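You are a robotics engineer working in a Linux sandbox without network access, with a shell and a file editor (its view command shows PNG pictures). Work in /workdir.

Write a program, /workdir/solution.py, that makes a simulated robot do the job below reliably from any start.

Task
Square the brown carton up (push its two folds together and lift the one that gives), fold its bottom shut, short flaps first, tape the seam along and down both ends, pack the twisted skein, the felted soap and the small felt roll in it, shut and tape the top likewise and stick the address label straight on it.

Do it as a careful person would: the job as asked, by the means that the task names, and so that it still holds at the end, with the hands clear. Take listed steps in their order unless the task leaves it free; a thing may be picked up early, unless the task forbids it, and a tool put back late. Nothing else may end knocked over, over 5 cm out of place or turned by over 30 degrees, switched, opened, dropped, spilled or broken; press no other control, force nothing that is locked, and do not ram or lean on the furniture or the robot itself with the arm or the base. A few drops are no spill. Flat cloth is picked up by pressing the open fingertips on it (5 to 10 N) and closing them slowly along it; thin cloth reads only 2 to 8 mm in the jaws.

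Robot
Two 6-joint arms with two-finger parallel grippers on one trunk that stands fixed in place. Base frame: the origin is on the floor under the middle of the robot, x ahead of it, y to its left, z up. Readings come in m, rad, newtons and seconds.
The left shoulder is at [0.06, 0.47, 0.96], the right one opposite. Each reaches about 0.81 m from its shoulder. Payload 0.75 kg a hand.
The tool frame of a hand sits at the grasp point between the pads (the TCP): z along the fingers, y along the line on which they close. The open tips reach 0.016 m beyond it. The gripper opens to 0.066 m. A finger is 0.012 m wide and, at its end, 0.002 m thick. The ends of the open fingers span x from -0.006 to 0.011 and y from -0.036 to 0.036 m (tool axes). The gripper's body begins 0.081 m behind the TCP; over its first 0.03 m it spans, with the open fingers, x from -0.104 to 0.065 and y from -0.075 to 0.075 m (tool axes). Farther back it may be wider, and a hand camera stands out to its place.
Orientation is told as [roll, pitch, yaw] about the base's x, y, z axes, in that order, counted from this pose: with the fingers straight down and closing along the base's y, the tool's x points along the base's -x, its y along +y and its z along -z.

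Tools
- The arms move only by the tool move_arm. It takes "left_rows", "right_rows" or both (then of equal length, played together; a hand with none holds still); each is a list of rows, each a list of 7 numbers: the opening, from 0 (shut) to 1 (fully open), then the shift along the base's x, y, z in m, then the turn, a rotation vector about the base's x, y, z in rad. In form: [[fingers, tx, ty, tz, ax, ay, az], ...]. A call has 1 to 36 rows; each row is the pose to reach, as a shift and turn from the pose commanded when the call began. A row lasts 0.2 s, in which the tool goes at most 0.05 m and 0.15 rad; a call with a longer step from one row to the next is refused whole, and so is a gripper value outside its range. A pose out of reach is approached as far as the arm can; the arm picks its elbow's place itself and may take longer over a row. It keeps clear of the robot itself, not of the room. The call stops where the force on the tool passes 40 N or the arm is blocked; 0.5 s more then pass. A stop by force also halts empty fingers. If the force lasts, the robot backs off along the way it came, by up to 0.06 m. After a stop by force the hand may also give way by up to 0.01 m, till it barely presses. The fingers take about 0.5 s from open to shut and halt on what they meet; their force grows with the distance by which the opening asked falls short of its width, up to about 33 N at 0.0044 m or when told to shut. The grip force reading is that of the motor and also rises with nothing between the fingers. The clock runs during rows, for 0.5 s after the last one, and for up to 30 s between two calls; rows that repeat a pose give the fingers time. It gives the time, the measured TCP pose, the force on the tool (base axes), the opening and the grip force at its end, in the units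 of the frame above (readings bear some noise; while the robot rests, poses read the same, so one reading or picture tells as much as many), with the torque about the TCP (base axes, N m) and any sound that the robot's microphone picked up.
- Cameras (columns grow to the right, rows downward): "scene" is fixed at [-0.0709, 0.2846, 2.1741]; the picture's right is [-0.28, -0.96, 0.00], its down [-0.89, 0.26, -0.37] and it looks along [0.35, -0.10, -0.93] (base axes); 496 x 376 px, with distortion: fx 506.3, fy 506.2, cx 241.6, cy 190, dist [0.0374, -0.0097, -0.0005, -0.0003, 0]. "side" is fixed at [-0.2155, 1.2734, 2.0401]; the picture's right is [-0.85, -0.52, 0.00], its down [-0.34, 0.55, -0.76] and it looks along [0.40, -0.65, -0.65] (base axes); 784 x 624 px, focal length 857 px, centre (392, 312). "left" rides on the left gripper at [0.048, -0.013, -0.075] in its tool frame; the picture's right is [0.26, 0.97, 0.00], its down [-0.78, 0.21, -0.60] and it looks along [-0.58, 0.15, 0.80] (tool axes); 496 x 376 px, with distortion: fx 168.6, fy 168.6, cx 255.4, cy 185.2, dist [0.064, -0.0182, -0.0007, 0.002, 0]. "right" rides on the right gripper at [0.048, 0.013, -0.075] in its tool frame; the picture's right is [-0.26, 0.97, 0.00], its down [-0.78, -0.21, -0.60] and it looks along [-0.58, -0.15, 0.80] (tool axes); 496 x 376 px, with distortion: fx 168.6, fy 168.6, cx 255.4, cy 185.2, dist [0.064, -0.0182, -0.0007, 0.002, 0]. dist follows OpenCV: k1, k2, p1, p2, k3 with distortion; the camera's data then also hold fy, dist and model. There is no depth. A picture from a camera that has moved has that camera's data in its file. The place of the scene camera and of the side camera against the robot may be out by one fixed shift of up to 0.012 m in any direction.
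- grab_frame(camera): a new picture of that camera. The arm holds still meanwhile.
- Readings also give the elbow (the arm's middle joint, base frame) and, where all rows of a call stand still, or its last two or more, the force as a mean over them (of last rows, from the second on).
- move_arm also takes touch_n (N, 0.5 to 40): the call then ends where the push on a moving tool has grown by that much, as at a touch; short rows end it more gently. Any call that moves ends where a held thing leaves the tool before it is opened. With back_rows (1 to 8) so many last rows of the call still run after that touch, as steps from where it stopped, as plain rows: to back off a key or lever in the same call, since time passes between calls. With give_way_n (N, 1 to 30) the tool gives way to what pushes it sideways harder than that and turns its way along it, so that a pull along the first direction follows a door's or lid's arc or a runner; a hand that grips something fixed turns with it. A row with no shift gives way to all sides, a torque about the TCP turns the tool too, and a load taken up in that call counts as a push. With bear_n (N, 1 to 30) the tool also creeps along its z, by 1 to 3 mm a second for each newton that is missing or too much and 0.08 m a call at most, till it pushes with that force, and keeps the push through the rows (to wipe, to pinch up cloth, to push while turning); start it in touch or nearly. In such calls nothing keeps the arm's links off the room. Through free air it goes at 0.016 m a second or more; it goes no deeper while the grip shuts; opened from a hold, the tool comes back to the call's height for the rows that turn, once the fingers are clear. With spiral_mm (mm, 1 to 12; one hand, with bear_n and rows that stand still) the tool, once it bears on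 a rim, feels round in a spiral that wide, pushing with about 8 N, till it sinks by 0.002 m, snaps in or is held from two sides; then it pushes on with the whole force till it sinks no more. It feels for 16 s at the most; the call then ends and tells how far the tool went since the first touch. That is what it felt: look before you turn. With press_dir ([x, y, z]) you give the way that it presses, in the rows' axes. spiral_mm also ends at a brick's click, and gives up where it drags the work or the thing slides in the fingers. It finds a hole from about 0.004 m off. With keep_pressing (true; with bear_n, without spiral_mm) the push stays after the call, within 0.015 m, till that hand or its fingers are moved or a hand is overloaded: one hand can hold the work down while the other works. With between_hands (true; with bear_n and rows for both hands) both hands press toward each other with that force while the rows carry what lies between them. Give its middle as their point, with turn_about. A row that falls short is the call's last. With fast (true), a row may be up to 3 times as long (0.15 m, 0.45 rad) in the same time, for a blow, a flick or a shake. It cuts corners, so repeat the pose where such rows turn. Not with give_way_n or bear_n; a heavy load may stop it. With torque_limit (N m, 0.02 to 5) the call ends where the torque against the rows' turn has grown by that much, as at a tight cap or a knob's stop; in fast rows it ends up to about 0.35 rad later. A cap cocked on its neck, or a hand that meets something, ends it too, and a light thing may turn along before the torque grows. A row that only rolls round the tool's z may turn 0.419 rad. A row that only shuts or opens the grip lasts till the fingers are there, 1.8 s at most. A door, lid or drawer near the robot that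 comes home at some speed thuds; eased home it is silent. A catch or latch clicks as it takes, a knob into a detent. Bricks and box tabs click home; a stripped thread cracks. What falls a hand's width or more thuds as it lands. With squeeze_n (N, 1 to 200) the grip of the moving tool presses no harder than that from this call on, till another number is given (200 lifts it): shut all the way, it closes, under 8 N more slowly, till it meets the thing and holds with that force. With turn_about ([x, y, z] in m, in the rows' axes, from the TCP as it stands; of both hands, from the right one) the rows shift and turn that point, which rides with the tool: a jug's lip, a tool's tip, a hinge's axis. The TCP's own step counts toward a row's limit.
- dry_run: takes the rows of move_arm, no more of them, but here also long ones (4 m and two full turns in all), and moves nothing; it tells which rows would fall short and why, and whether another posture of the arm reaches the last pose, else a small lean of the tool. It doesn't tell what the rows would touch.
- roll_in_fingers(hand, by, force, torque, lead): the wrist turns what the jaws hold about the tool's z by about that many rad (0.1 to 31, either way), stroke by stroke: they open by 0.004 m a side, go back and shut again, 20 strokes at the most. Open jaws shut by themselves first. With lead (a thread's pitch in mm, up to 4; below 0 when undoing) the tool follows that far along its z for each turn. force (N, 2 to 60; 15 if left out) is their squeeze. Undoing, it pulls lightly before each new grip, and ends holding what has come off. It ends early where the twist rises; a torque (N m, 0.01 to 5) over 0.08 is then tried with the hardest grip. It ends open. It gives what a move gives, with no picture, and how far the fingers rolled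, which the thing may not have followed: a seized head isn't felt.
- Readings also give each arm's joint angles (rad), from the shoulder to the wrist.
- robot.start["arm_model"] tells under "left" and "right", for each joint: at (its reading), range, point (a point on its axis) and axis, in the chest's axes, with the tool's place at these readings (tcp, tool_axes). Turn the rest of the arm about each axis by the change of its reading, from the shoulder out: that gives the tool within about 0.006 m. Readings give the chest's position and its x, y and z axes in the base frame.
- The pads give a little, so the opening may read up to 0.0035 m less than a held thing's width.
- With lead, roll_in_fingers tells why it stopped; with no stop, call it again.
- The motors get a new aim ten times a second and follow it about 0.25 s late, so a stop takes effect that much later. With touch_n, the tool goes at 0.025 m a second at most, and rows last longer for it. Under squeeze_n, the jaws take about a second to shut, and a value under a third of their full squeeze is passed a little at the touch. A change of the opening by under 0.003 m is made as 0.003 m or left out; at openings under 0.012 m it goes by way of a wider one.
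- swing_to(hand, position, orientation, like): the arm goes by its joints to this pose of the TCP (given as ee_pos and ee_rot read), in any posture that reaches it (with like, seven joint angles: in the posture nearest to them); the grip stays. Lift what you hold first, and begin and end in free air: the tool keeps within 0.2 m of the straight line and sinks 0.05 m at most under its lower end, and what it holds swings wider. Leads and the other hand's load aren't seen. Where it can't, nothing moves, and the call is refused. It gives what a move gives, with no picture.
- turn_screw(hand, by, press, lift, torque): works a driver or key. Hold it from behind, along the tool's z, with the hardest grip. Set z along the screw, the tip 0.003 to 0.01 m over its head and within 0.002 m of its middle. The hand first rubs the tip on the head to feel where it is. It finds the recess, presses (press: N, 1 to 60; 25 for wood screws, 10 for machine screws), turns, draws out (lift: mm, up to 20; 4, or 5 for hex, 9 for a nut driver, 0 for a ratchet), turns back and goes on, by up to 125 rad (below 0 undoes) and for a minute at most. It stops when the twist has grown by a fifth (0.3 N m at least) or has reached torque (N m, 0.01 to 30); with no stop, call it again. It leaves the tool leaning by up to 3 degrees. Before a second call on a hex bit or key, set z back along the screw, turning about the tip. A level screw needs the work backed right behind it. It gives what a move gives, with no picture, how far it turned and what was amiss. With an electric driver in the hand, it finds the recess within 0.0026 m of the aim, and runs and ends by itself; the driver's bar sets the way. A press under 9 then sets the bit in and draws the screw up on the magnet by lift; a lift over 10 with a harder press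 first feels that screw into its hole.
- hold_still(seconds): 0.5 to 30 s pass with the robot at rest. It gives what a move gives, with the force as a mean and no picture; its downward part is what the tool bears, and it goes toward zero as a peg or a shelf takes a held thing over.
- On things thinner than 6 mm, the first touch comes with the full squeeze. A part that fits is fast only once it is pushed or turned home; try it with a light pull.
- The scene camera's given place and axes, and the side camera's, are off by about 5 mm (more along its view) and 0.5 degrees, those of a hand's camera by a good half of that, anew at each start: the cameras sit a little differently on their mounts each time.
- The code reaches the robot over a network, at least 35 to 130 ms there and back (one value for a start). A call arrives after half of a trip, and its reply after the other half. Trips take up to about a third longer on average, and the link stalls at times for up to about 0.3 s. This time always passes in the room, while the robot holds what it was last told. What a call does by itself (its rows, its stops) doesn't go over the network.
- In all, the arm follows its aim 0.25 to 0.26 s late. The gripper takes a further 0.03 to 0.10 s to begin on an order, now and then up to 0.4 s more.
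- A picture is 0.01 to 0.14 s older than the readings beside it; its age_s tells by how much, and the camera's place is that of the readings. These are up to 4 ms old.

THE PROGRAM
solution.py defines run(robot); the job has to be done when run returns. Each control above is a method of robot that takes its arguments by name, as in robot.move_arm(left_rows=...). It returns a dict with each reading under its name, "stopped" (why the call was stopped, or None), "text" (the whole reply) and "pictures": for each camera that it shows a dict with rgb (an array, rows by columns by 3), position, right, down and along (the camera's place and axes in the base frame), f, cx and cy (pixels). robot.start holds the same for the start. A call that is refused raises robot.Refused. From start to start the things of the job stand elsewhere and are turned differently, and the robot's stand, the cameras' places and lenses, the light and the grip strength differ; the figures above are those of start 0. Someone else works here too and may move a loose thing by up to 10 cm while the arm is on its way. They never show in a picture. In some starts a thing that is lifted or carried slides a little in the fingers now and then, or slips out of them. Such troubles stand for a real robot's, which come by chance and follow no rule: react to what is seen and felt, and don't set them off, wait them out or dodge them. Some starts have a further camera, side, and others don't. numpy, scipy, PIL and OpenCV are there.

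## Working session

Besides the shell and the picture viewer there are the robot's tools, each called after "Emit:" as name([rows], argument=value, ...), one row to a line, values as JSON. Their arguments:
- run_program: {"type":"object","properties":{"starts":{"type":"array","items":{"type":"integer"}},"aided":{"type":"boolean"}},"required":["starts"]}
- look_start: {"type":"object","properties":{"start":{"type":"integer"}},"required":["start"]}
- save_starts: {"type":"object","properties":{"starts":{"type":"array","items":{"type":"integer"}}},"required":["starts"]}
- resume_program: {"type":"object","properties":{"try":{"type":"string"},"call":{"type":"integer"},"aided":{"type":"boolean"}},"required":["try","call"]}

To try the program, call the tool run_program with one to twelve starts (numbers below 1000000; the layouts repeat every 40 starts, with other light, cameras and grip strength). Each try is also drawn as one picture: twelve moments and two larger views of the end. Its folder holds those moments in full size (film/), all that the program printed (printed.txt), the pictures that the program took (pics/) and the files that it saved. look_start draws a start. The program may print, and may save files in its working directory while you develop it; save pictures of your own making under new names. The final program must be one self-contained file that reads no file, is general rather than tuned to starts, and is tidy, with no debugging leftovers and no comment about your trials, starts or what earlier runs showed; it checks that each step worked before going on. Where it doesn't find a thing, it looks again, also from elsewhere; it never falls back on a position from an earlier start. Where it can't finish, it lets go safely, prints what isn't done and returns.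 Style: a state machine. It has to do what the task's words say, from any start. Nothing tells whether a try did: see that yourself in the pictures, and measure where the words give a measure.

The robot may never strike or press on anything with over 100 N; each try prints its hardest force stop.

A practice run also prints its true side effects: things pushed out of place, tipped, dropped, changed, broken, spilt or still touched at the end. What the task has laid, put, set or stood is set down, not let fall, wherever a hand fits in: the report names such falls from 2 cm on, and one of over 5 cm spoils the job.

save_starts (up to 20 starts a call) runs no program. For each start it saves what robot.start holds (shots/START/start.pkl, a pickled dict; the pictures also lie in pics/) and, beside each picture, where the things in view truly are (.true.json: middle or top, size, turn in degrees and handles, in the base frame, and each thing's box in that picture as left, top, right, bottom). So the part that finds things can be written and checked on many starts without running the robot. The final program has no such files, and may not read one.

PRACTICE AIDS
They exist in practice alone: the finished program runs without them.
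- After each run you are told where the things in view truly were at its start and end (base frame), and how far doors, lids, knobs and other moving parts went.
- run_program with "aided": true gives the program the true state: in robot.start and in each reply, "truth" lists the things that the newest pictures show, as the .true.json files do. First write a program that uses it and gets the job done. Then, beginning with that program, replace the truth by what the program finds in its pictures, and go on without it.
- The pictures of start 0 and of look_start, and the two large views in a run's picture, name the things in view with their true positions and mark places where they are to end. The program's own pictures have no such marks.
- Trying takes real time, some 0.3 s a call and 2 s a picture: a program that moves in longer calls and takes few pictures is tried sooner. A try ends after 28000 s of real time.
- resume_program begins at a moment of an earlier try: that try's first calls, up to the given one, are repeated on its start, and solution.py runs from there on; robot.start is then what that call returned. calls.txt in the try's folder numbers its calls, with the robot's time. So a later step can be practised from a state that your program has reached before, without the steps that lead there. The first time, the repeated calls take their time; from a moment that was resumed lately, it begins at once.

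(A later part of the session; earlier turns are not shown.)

```bash
cd /workdir && cat dev/src/a_base.py
```

```text
"""Squares, tapes, packs, shuts and labels a carton with two arms.

Lengths are in metres, forces in newtons and angles in degrees, except joint angles and rotation vectors (rad).
"""
import collections
import contextlib
import functools
import itertools
import math
import re

import cv2
import numpy as np
from scipy.optimize import least_squares
from scipy.spatial.transform import Rotation

X, Y, Z = np.eye(3)
NONE = np.zeros(3)
DOWN = np.diag([-1.0, 1.0, -1.0])
TIP, JAWS = 0.016, 0.066
TABLE = 0.74
LONG, SHORT, HIGH, FLAP, BOARD = 0.21, 0.14, 0.101, 0.07, 0.0035


class Trouble(Exception):
    """A step cannot be finished."""


class Stopped(Trouble):
    """The robot ended a motion early."""


# ---------------------------------------------------------------- geometry

def vec(*a):
    return np.array(a, float)


def norm(v):
    return math.sqrt(np.dot(v, v))


def unit(v):
    return np.asarray(v, float) / norm(v)


def units(v):
    return v / (np.linalg.norm(v, axis=-1, keepdims=True) + 1e-12)


def sin(degrees):
    return math.sin(math.radians(degrees))


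def cos(degrees):
    return math.cos(math.radians(degrees))


def ramp(x, x0, x1, y0, y1):
    return float(np.interp(x, [x0, x1], [y0, y1]))


def turn(rv):
    return cv2.Rodrigues(np.asarray(rv, float))[0]


def rot(axis, degrees):
    return turn(unit(axis) * math.radians(degrees))


def rotvec(R):
    return Rotation.from_matrix(R).as_rotvec()


def heading(degrees):
    return vec(cos(degrees), sin(degrees), 0)


def azimuth(v):
    return math.degrees(math.atan2(v[1], v[0]))


def wrap(angle, period=360.0):
    return (angle + period / 2) % period - period / 2


def level(p, z=TABLE):
    return vec(p[0], p[1], z)


def lean(toward, tilt, roll=0.0):
    """Tool axes with the fingers tilted from straight down toward a heading, then rolled."""
    return rot(Z, toward) @ rot(Y, -tilt) @ DOWN @ rot(Z, roll)


def tip_at(point, R, grip=None, push=None):
    """A way point that puts the middle between the fingertips at a point."""
    return point - TIP * R[:, 2], R, grip, push


def block(middle, yaw, size):
    """An obstacle: middle, axes and half sizes."""
    return np.asarray(middle, float), rot(Z, yaw), np.asarray(size, float) / 2


def between(low, high):
    return block(np.add(low, high) / 2, 0, np.subtract(high, low))


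def depths(balls, blocks):
    """How deep the balls (rows of x, y, z, radius) reach into each of the blocks."""
    found = []
    for middle, axes, half in blocks:
        out = np.abs((balls[:, :3] - middle) @ axes) - half
        gap = np.linalg.norm(np.maximum(out, 0), axis=1) + np.minimum(out.max(axis=1), 0) - balls[:, 3]
        found.append(max(0.0, -gap.min()))
    return np.array(found)


def overlap(balls, blocks):
    return depths(balls, blocks).max(initial=0.0)


# ---------------------------------------------------------------- arms

class Arm:
    """Kinematics, corrected readings and the running command of one arm."""

    JOINTS = [0, 1, 3, 4, 5, 6]
    FRICTION = vec(0.0018, 0.0104, 0.0068, 0.0039, 0.0031, 0.0031)
    SAG = vec(0.0, 0.0375, 0.0174, 0.006, 0.051, 0.0)
    GIVE = 1 / vec(70, 250, 230, 80, 150, 80)
    BODY = np.array([[0, y, -0.095, 0.02] for y in (-0.06, -0.03, 0, 0.03, 0.06)]
                    + [[0, 0, z, 0.042] for z in (-0.125, -0.16, -0.2)]
                    + [[0.05, 0, -0.088, 0.018], [-0.06, 0, -0.115, 0.028], [-0.095, 0, -0.112, 0.028]])

    def __init__(self, name, start):
        self.name, self.side = name, 1 if name == "left" else -1
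        model, chest = start["arm_model"][name], np.array(start["chest position"])
        self.q0 = np.array(model["at"])[self.JOINTS]
        self.range = np.array(model["range"])[self.JOINTS]
        self.points = np.array(model["point"])[self.JOINTS] + chest
        self.axes = np.array([unit(model["axis"][k]) for k in self.JOINTS])
        self.p0 = np.array(model["tcp"]) + chest
        self.R0 = Rotation.from_matrix(np.array(model["tool_axes"]).T).as_matrix()
        tcp, _, points, axes = self.fk(np.zeros(6))
        self.shoulder, self.upper = points[1], points[2] - points[1]
        self.fore, self.hand = norm(points[4] - points[2]), norm(tcp - points[4])
        self.signs = np.sign(axes.sum(axis=1))
        self.offset, self.shift = np.zeros(6), np.zeros(3)
        self.grip, self.drag, self.push, self.load = 1.0, np.zeros(6), NONE, np.zeros((0, 4))
        self.holds, self.way_back = None, None
        self.read(start)
        self.adopt()
        self.cmd = self.command(self.p, self.R, self.q)

    def read(self, reply):
        self.raw = (np.array(reply[self.name + "_ee_pos"], float),
                    Rotation.from_euler("xyz", reply[self.name + "_ee_rot"]).as_matrix() @ DOWN,
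                    np.array(reply[self.name + "_joint angles"], float)[self.JOINTS])
        self.force = np.array(reply[self.name + "_force"], float)
        self.width = reply[self.name + "_width"]
        self.correct()

    def correct(self):
        """The true pose: the joints stand off their readings by fixed amounts."""
        p, R, q = self.raw
        self.q = q + self.offset
        (p0, R0), (p1, R1) = self.fk(q)[:2], self.fk(self.q)[:2]
        self.p, self.R = p + p1 - p0 + self.shift, R1 @ R0.T @ R

    def adopt(self):
        """Take the measured pose as the aim."""
        self.aim, self.aim_q = (self.p.copy(), self.R.copy()), self.q.copy()

    @property
    def tip(self):
        return self.p + TIP * self.R[:, 2]

    @property
    def miss(self):
        return norm(self.p - self.aim[0]) + 0.05 * norm(rotvec(self.R @ self.aim[1].T))

    def fk(self, q):
        R, t, points, axes = np.eye(3), NONE, np.empty((6, 3)), np.empty((6, 3))
        for k in range(6):
            points[k], axes[k] = R @ self.points[k] + t, R @ self.axes[k]
            R = R @ turn(self.axes[k] * (q[k] - self.q0[k]))
            t = points[k] - R @ self.points[k]
        return R @ self.p0 + t, R @ self.R0, points, axes

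    def pose(self, q):
        p, R = self.fk(q)[:2]
        return p + self.shift, R

    def postures(self, p, R):
        """Both sets of joint angles that give this pose, and how far the wrist is beyond full stretch."""
        reach = p - self.shift - self.hand * R[:, 2] - self.shoulder
        upper, fore = norm(self.upper), self.fore
        beyond = norm(reach) - 0.982 * (upper + fore)
        span = norm(reach) - max(beyond, 0.0)
        bend = math.acos(max(-1.0, (span ** 2 - upper ** 2 - fore ** 2) / (2 * upper * fore)))
        slope = math.acos(reach[2] / norm(reach)) - math.atan2(fore * math.sin(bend), upper + fore * math.cos(bend))
        waist, crank = math.atan2(reach[1], reach[0]), math.atan2(self.upper[0], self.upper[2])
        M = turn(-Y * (slope + bend)) @ turn(-Z * waist) @ R
        roll, spin = math.atan2(M[1, 2], M[0, 2]), math.atan2(M[2, 1], -M[2, 0])
        pitch = math.atan2(math.hypot(M[0, 2], M[1, 2]), M[2, 2])
        both = [vec(waist, slope - crank, bend + crank, roll + k * math.pi, pitch * (1 - 2 * k), spin + k * math.pi)
                for k in (0, 1)]
        return [wrap(q * self.signs, 2 * math.pi) for q in both], beyond

    def follow(self, p, R, near):
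        """The posture nearest to a given one, whatever the joints' ranges."""
        both, beyond = self.postures(p, R)
        return near + min((wrap(q - near, 2 * math.pi) for q in both), key=norm), beyond

    def room(self, q):
        """How far each joint is from the end of its range."""
        return np.minimum(q - self.offset - self.range[:, 0], self.range[:, 1] - q + self.offset)

    def ik(self, p, R, near=None):
        """The posture for a pose, and by how much it fails to give it."""
        q, beyond = self.follow(p, R, self.aim_q if near is None else near)
        inside = np.clip(q, *(self.range.T + self.offset))
        return inside, max(beyond, 0.0) + 0.2 * norm(q - inside)

    def command(self, p, R, q):
        """The pose to ask for, so that the soft joints come to rest at p, R."""
        at, axes_now, points, axes = self.fk(q)
        lever = np.cross(axes, at - 0.1 * axes_now[:, 2] - points) @ Z
        dq = self.drag + self.SAG * lever + self.GIVE * (np.cross(axes, at - points) @ self.push) - self.offset
        there, axes_there = self.fk(q + dq)[:2]
        return p - self.shift + there - at, axes_there @ axes_now.T @ R

    def row(self, p, R, gain):
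        """Advance the aim to p, R and give the pose to ask for."""
        q, miss = self.ik(p, R)
        if miss > 0.002:
            p, R = self.pose(q)
        self.drag = np.clip(self.drag + gain * (q - self.aim_q), -self.FRICTION, self.FRICTION)
        self.aim, self.aim_q = (p, R), q
        return self.command(p, R, q)

    def halt(self, row, reset):
        """A stop leaves the command on the row's line as far along as the tool got, or resets it to hold the tool there."""
        (p0, _), (p1, R1) = row
        along = unit(p1 - p0) if norm(p1 - p0) > 1e-5 else NONE
        self.push = NONE
        self.adopt()
        self.cmd = p0 + along * np.clip(np.dot(self.raw[0] - p0, along), 0.0, norm(p1 - p0)), R1
        if reset:
            self.cmd = self.command(self.p, self.R, self.q)

    def learn(self, gain):
        """In free air, what the tool misses its aim by is put down to the command."""
        (p, R), (cp, cR) = self.aim, self.cmd
        self.cmd = cp + gain * (self.p - p), turn(gain * rotvec(self.R @ R.T)) @ cR

    def steer(self, axis, point=NONE):
        """Likewise, but only along one axis and for a point that rides with the tool."""
        miss = self.p + self.R @ point - self.aim[0] - self.aim[1] @ point
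        self.cmd = self.cmd[0] + 0.7 * np.dot(miss, axis) * axis, self.cmd[1]

    def balls(self, p, R, grip=None):
        """The hand as balls; with an opening also its fingers and what they hold."""
        local = self.BODY
        if grip is not None:
            fingers = [[0.002, k * (grip * JAWS / 2 + y), z, r] for k in (1, -1)
                       for y, z, r in ((0.002, 0.01, 0.007), (0.006, -0.012, 0.013), (0.012, -0.04, 0.022))]
            local = np.vstack([local, fingers, self.load])
        return np.column_stack([p + local[:, :3] @ R.T, local[:, 3]])

    def blocks(self):
        """The hand and forearm, where they are aimed, as obstacles for the other arm."""
        p, R = self.aim
        points = self.fk(self.aim_q)[2]
        spans = [((-0.02, -0.077, -0.115), (0.02, 0.077, -0.076)), ((-0.12, -0.025, -0.14), (0.066, 0.025, -0.08)),
                 ((-0.04, -0.04, -0.24), (0.04, 0.04, -0.1)),
                 ((-0.02, -0.02 - self.grip * JAWS / 2, -0.08), (0.025, 0.02 + self.grip * JAWS / 2, -0.02))]
        hand = [(p + R @ np.add(low, high) / 2, R, np.subtract(high, low) / 2) for low, high in spans]
        return hand + [block(points[4] + (points[2] - points[4]) * k, 0, [0.07] * 3) for k in (0.2, 0.4, 0.6)]

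    def rate(self, poses):
        """What it costs to lead the tool through these poses, and the best posture to begin in."""
        rated = []
        for first in self.postures(*poses[0][:2])[0]:
            q, worst, moved = first, 0.0, 0.3 * norm(first - self.aim_q) + 2 * (first[4] * self.aim_q[4] < 0) + 5 * (first[4] < 0)
            for p, R, *_ in poses:
                last, (q, beyond) = q, self.follow(p, R, q)
                tight = np.maximum(0.0, 0.2 - self.room(q))
                worst = max(worst, 100 * max(0.0, beyond) + 20 * max(0.0, beyond + 0.023) + 20 * np.dot(tight, tight)
                            + 6 * max(0.0, 0.25 - abs(q[4])))
                moved += abs(q[3] - last[3])
            rated.append((worst + 0.1 * moved, first))
        return min(rated, key=lambda r: r[0])


class Hands:
    """Moves one arm or both through way points, each (position, axes, opening, push); None keeps a part."""

    PACE = vec(16, 16, 14, 9, 10, 9)

    def __init__(self, robot):
        self.robot, self.heard = robot, ""
        self.L, self.R = Arm("left", robot.start), Arm("right", robot.start)
        self.solid = {"table": [between((0.15, -1, 0), (1, 1, TABLE))],
                      "stand": [between((-0.5, -0.7, 0), (0.195, 0.7, 0.862))],
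                      "shoulders": [block(arm.shoulder - 0.04 * Z, 0, (0.16, 0.16, 0.2)) for arm in (self.L, self.R)]}

    def other(self, arm):
        return self.R if arm is self.L else self.L

    @staticmethod
    def fill(ways, now, step, swing):
        """Cut the ways into rows of equal number."""
        rows = {arm: [] for arm in ways}
        for i in range(max(map(len, ways.values()))):
            goal = {}
            for arm, way in ways.items():
                given = (*way[min(i, len(way) - 1)], None, None, None)
                goal[arm] = tuple(old if new is None else new for old, new in zip(now[arm], given))
            turns = {arm: rotvec(goal[arm][1] @ now[arm][1].T) for arm in ways}
            n = max(max(norm(goal[arm][0] - now[arm][0]) / step, norm(turns[arm]) / swing,
                        norm(goal[arm][3] - now[arm][3]) / 2.5) for arm in ways)
            n = max(1, math.ceil(n - 1e-6))
            for arm in ways:
                (p, R, _, push), (target, _, grip, pushed) = now[arm], goal[arm]
                rows[arm] += [(p + (target - p) * k, turn(turns[arm] * k) @ R, grip, push + (pushed - push) * k)
                              for k in np.arange(1, n + 1) / n]
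            now = goal
        return rows

    def go(self, ways, step=0.03, swing=0.11, free=False, gain=5.0, **options):
        """Raises Stopped where the robot ends the motion early. free: the hands end in free air."""
        ways = {arm: [way] if isinstance(way, tuple) else list(way) for arm, way in ways.items()}
        rows = self.fill(ways, {arm: (*arm.aim, arm.grip, arm.push) for arm in ways}, step, swing)
        done, total, moving = 0, len(next(iter(rows.values()))), list(ways)
        while done < total:
            asked, lists = {}, {}
            for arm in ways:
                asked[arm], lists[arm.name + "_rows"] = [arm.cmd], []
                for p, axes, arm.grip, arm.push in rows[arm][done:done + 36]:
                    (cp, cR), (lp, lR) = arm.row(p, axes, gain), asked[arm][-1]
                    shift, rv = cp - lp, rotvec(cR @ lR.T)
                    cp = lp + shift / max(1.0, norm(shift) / 0.049)
                    cR = turn(rv / max(1.0, norm(rv) / 0.147)) @ lR
                    asked[arm].append((cp, cR))
                    row = (arm.grip, *(cp - arm.cmd[0]), *rotvec(cR @ arm.cmd[1].T))
                    lists[arm.name + "_rows"].append([float(v) for v in row])
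                arm.cmd = asked[arm][-1]
            reply = self.robot.move_arm(**lists, **options)
            self.note(reply)
            short = re.search(r"\w+ hand out of reach.*", reply["text"])
            why = reply["stopped"] or short and max(arm.miss for arm in ways) > 0.012 and short.group()
            if not why:
                done += 36
                continue
            found = re.search(r"row (\d+)", why)
            played, idle = int(found.group(1)) if found else 1, self.other(next(iter(ways)))
            if idle not in ways:
                ways[idle] = rows[idle] = [(*idle.aim, idle.grip, idle.push)] * total
                asked[idle] = [idle.cmd] * (played + 1)
            for arm in ways:
                arm.halt(asked[arm][played - 1:played + 1], "measured one" in why)
                arm.grip = rows[arm][done + played - 1][2]
            if "left the tool" not in why or any(arm.holds and arm.name + " hand" in why for arm in ways):
                raise Stopped(why)
            done += min(played, total - done - 1)
        if free:
            for arm in moving:
                arm.learn(0.5)

    def note(self, reply):
        self.L.read(reply)
        self.R.read(reply)
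        self.heard += "".join(re.findall(r"heard:(.*)", reply["text"]))

    def jaws(self, arms, grip, push=None):
        """Open or shut the fingers where they stand; a hard squeeze may count as a block, and is then finished."""
        for arm in arms:
            arm.holds, arm.load = None, np.zeros((0, 4))
        for _ in range(2):
            with contextlib.suppress(Stopped):
                return self.go({arm: [(None, None, grip, push)] * 4 for arm in arms})

    def settle(self, *arms, within=0.0015):
        """Correct hands that are in free air till they rest at their aims."""
        for _ in range(3):
            off = [arm for arm in arms if arm.miss > within]
            if not off:
                return
            for arm in off:
                arm.learn(0.9)
                arm.aim_q = arm.ik(arm.p, arm.R)[0]
            self.go({arm: arm.aim for arm in off}, gain=12.0)

    def creep(self, goals, steps):
        """Move level in short steps, and correct the height after each."""
        starts = {arm: arm.aim[0] for arm in goals}
        for k in np.arange(1, steps + 1) / steps:
            self.go({arm: (level(starts[arm] + k * (p - starts[arm]), p[2]), *more) for arm, (p, *more) in goals.items()}, step=0.004)
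            for arm in goals:
                arm.steer(Z)

    def lower(self, arm, depth):
        """Go down in steps by at most this much, till the hand lags because something bears it."""
        lag = arm.p[2] - arm.aim[0][2]
        for _ in range(round(depth / 0.007)):
            self.go({arm: (arm.aim[0] - 0.007 * Z,)})
            if arm.p[2] - arm.aim[0][2] > lag + 0.005:
                return

    def obstacles(self, arm, ignore=()):
        found = [] if "hand" in ignore else self.other(arm).blocks()
        return found + [b for name, blocks in self.solid.items() if name not in ignore for b in blocks]

    def rate(self, arm, way, ignore=()):
        """What a way costs in reach, joint room and overlap of the hand's body with things."""
        poses = self.fill({arm: way}, {arm: (*way[0][:2], arm.grip, NONE)}, 0.05, 0.25)[arm]
        cost, first = arm.rate(poses)
        balls = np.vstack([arm.balls(p, R) for p, R, *_ in poses])
        return cost + 80 * overlap(balls, self.obstacles(arm, ignore)), first

    def choose(self, arm, options, way_for, ignore=()):
        """Of options (dislike, arguments for way_for), the arguments of the cheapest way, its posture and its cost."""
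        best = None
        for dislike, *arguments in sorted(options, key=lambda o: o[0]):
            if best and dislike >= best[2]:
                break
            cost, first = self.rate(arm, way_for(*arguments), ignore)
            if not best or dislike + cost < best[2]:
                best = arguments, first, dislike + cost
        return best

    def enter(self, arm, options, way_for, ignore=()):
        """Travel to the first point of the cheapest way and give its arguments."""
        arguments, first, _ = self.choose(arm, options, way_for, ignore)
        self.travel({arm: way_for(*arguments)[0]}, {arm: first})
        return arguments

    def route(self, arm, goal, q, grip):
        """Postures that lead to q with least overlap: directly, over higher points or by the arm's own side."""
        blocks, widest = self.obstacles(arm), max(grip, arm.grip)

        def raised(pose, near, up, back):
            return arm.ik(pose[0] + up * Z + back * unit(level(arm.shoulder - pose[0], 0)), pose[1], near)[0]

        def steps(stops, pace):
            out = []
            for a, b in zip([arm.aim_q] + stops, stops):
                n = max(1, math.ceil(np.abs((b - a) * pace).max()))
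                out += [a + (b - a) * k / n for k in range(1, n + 1)]
            return out

        def reach(postures):
            return depths(np.vstack([arm.balls(*arm.pose(s), widest) for s in postures]) + vec(0, 0, 0, 0.02), blocks)

        lifts = ((0.08, 0.0), (0.16, 0.06))
        starts = [[]] + [[raised(arm.aim, arm.aim_q, *lift)] for lift in lifts]
        ends = [[]] + [[raised(goal, q, *lift)] for lift in lifts]
        aside = np.r_[arm.ik(vec(0.3, 0.36 * arm.side, 1.1), lean(0, 20))[0][:3], (arm.aim_q + q)[3:] / 2]
        routes = [a + middle + b + [q] for middle in ([], [aside]) for a in starts for b in ends]
        best, unavoidable = None, reach([arm.aim_q, q])
        for stops in sorted(routes, key=lambda stops: len(steps(stops, self.PACE))):
            depth = (reach(steps(stops, self.PACE)) - unavoidable).max()
            if not best or depth < best[0] - 0.002:
                best = depth, stops
            if depth < 0.002:
                break
        return steps(best[1], self.PACE)

    def flip(self, arm, q):
        """Rows cannot lead the wrist through its straight position, but a swing by the joints can. Tells whether it did."""
        p, R = arm.command(*arm.pose(q), q)
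        try:
            reply = self.robot.swing_to(hand=arm.name, position=p.tolist(), like=np.insert(q - arm.offset, 2, 0.0).tolist(),
                                        orientation=Rotation.from_matrix(R @ DOWN).as_euler("xyz").tolist())
        except self.robot.Refused:
            return False
        self.note(reply)
        arm.aim, arm.aim_q, arm.cmd = arm.pose(q), q, (p, R)
        if reply["stopped"]:
            arm.halt([arm.cmd] * 2, True)
            raise Stopped(reply["stopped"])
        return True

    def flip_aside(self, arm):
        """Bend the wrist the other way high up on the arm's own side."""
        before = np.r_[arm.ik(vec(0.4, 0.4 * arm.side, 1.2), lean(0, 50))[0][:3], 0, 0.3 * np.sign(arm.aim_q[4]), 0]
        self.travel({arm: arm.pose(before)}, {arm: before})
        if not self.flip(arm, before * vec(1, 1, 1, 1, -1, 1)):
            raise Stopped(f"the {arm.name} wrist does not swing over")

    def travel(self, goals, postures=None):
        """Go by the joints to way points in free air."""
        ways = {}
        for arm, goal in goals.items():
            p, R, grip, push = (*goal, None, None)[:4]
            q = arm.ik(p, R, (postures or {}).get(arm, arm.rate([goal])[1]))[0]
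            route = [arm.aim_q] + self.route(arm, goal, q, arm.grip if grip is None else grip)
            ways[arm] = [(*arm.pose(s), grip, push) for s in route]
            if q[4] * arm.aim_q[4] < 0:
                bends = np.sign(q[4]) * np.array(route)[:, 4]
                before = max(np.flatnonzero(bends < -0.3), default=0)
                after = min(before + np.flatnonzero(bends[before:] > 0.3), default=len(route) - 1)
                self.go({arm: ways[arm][:before + 1]}, step=0.045, swing=0.14)
                if not self.flip(arm, route[after]):
                    self.flip_aside(arm)
                    return self.travel(goals, {**(postures or {}), arm: q})
                ways[arm] = ways[arm][after:]
        self.go(ways, step=0.045, swing=0.14, free=True)
```

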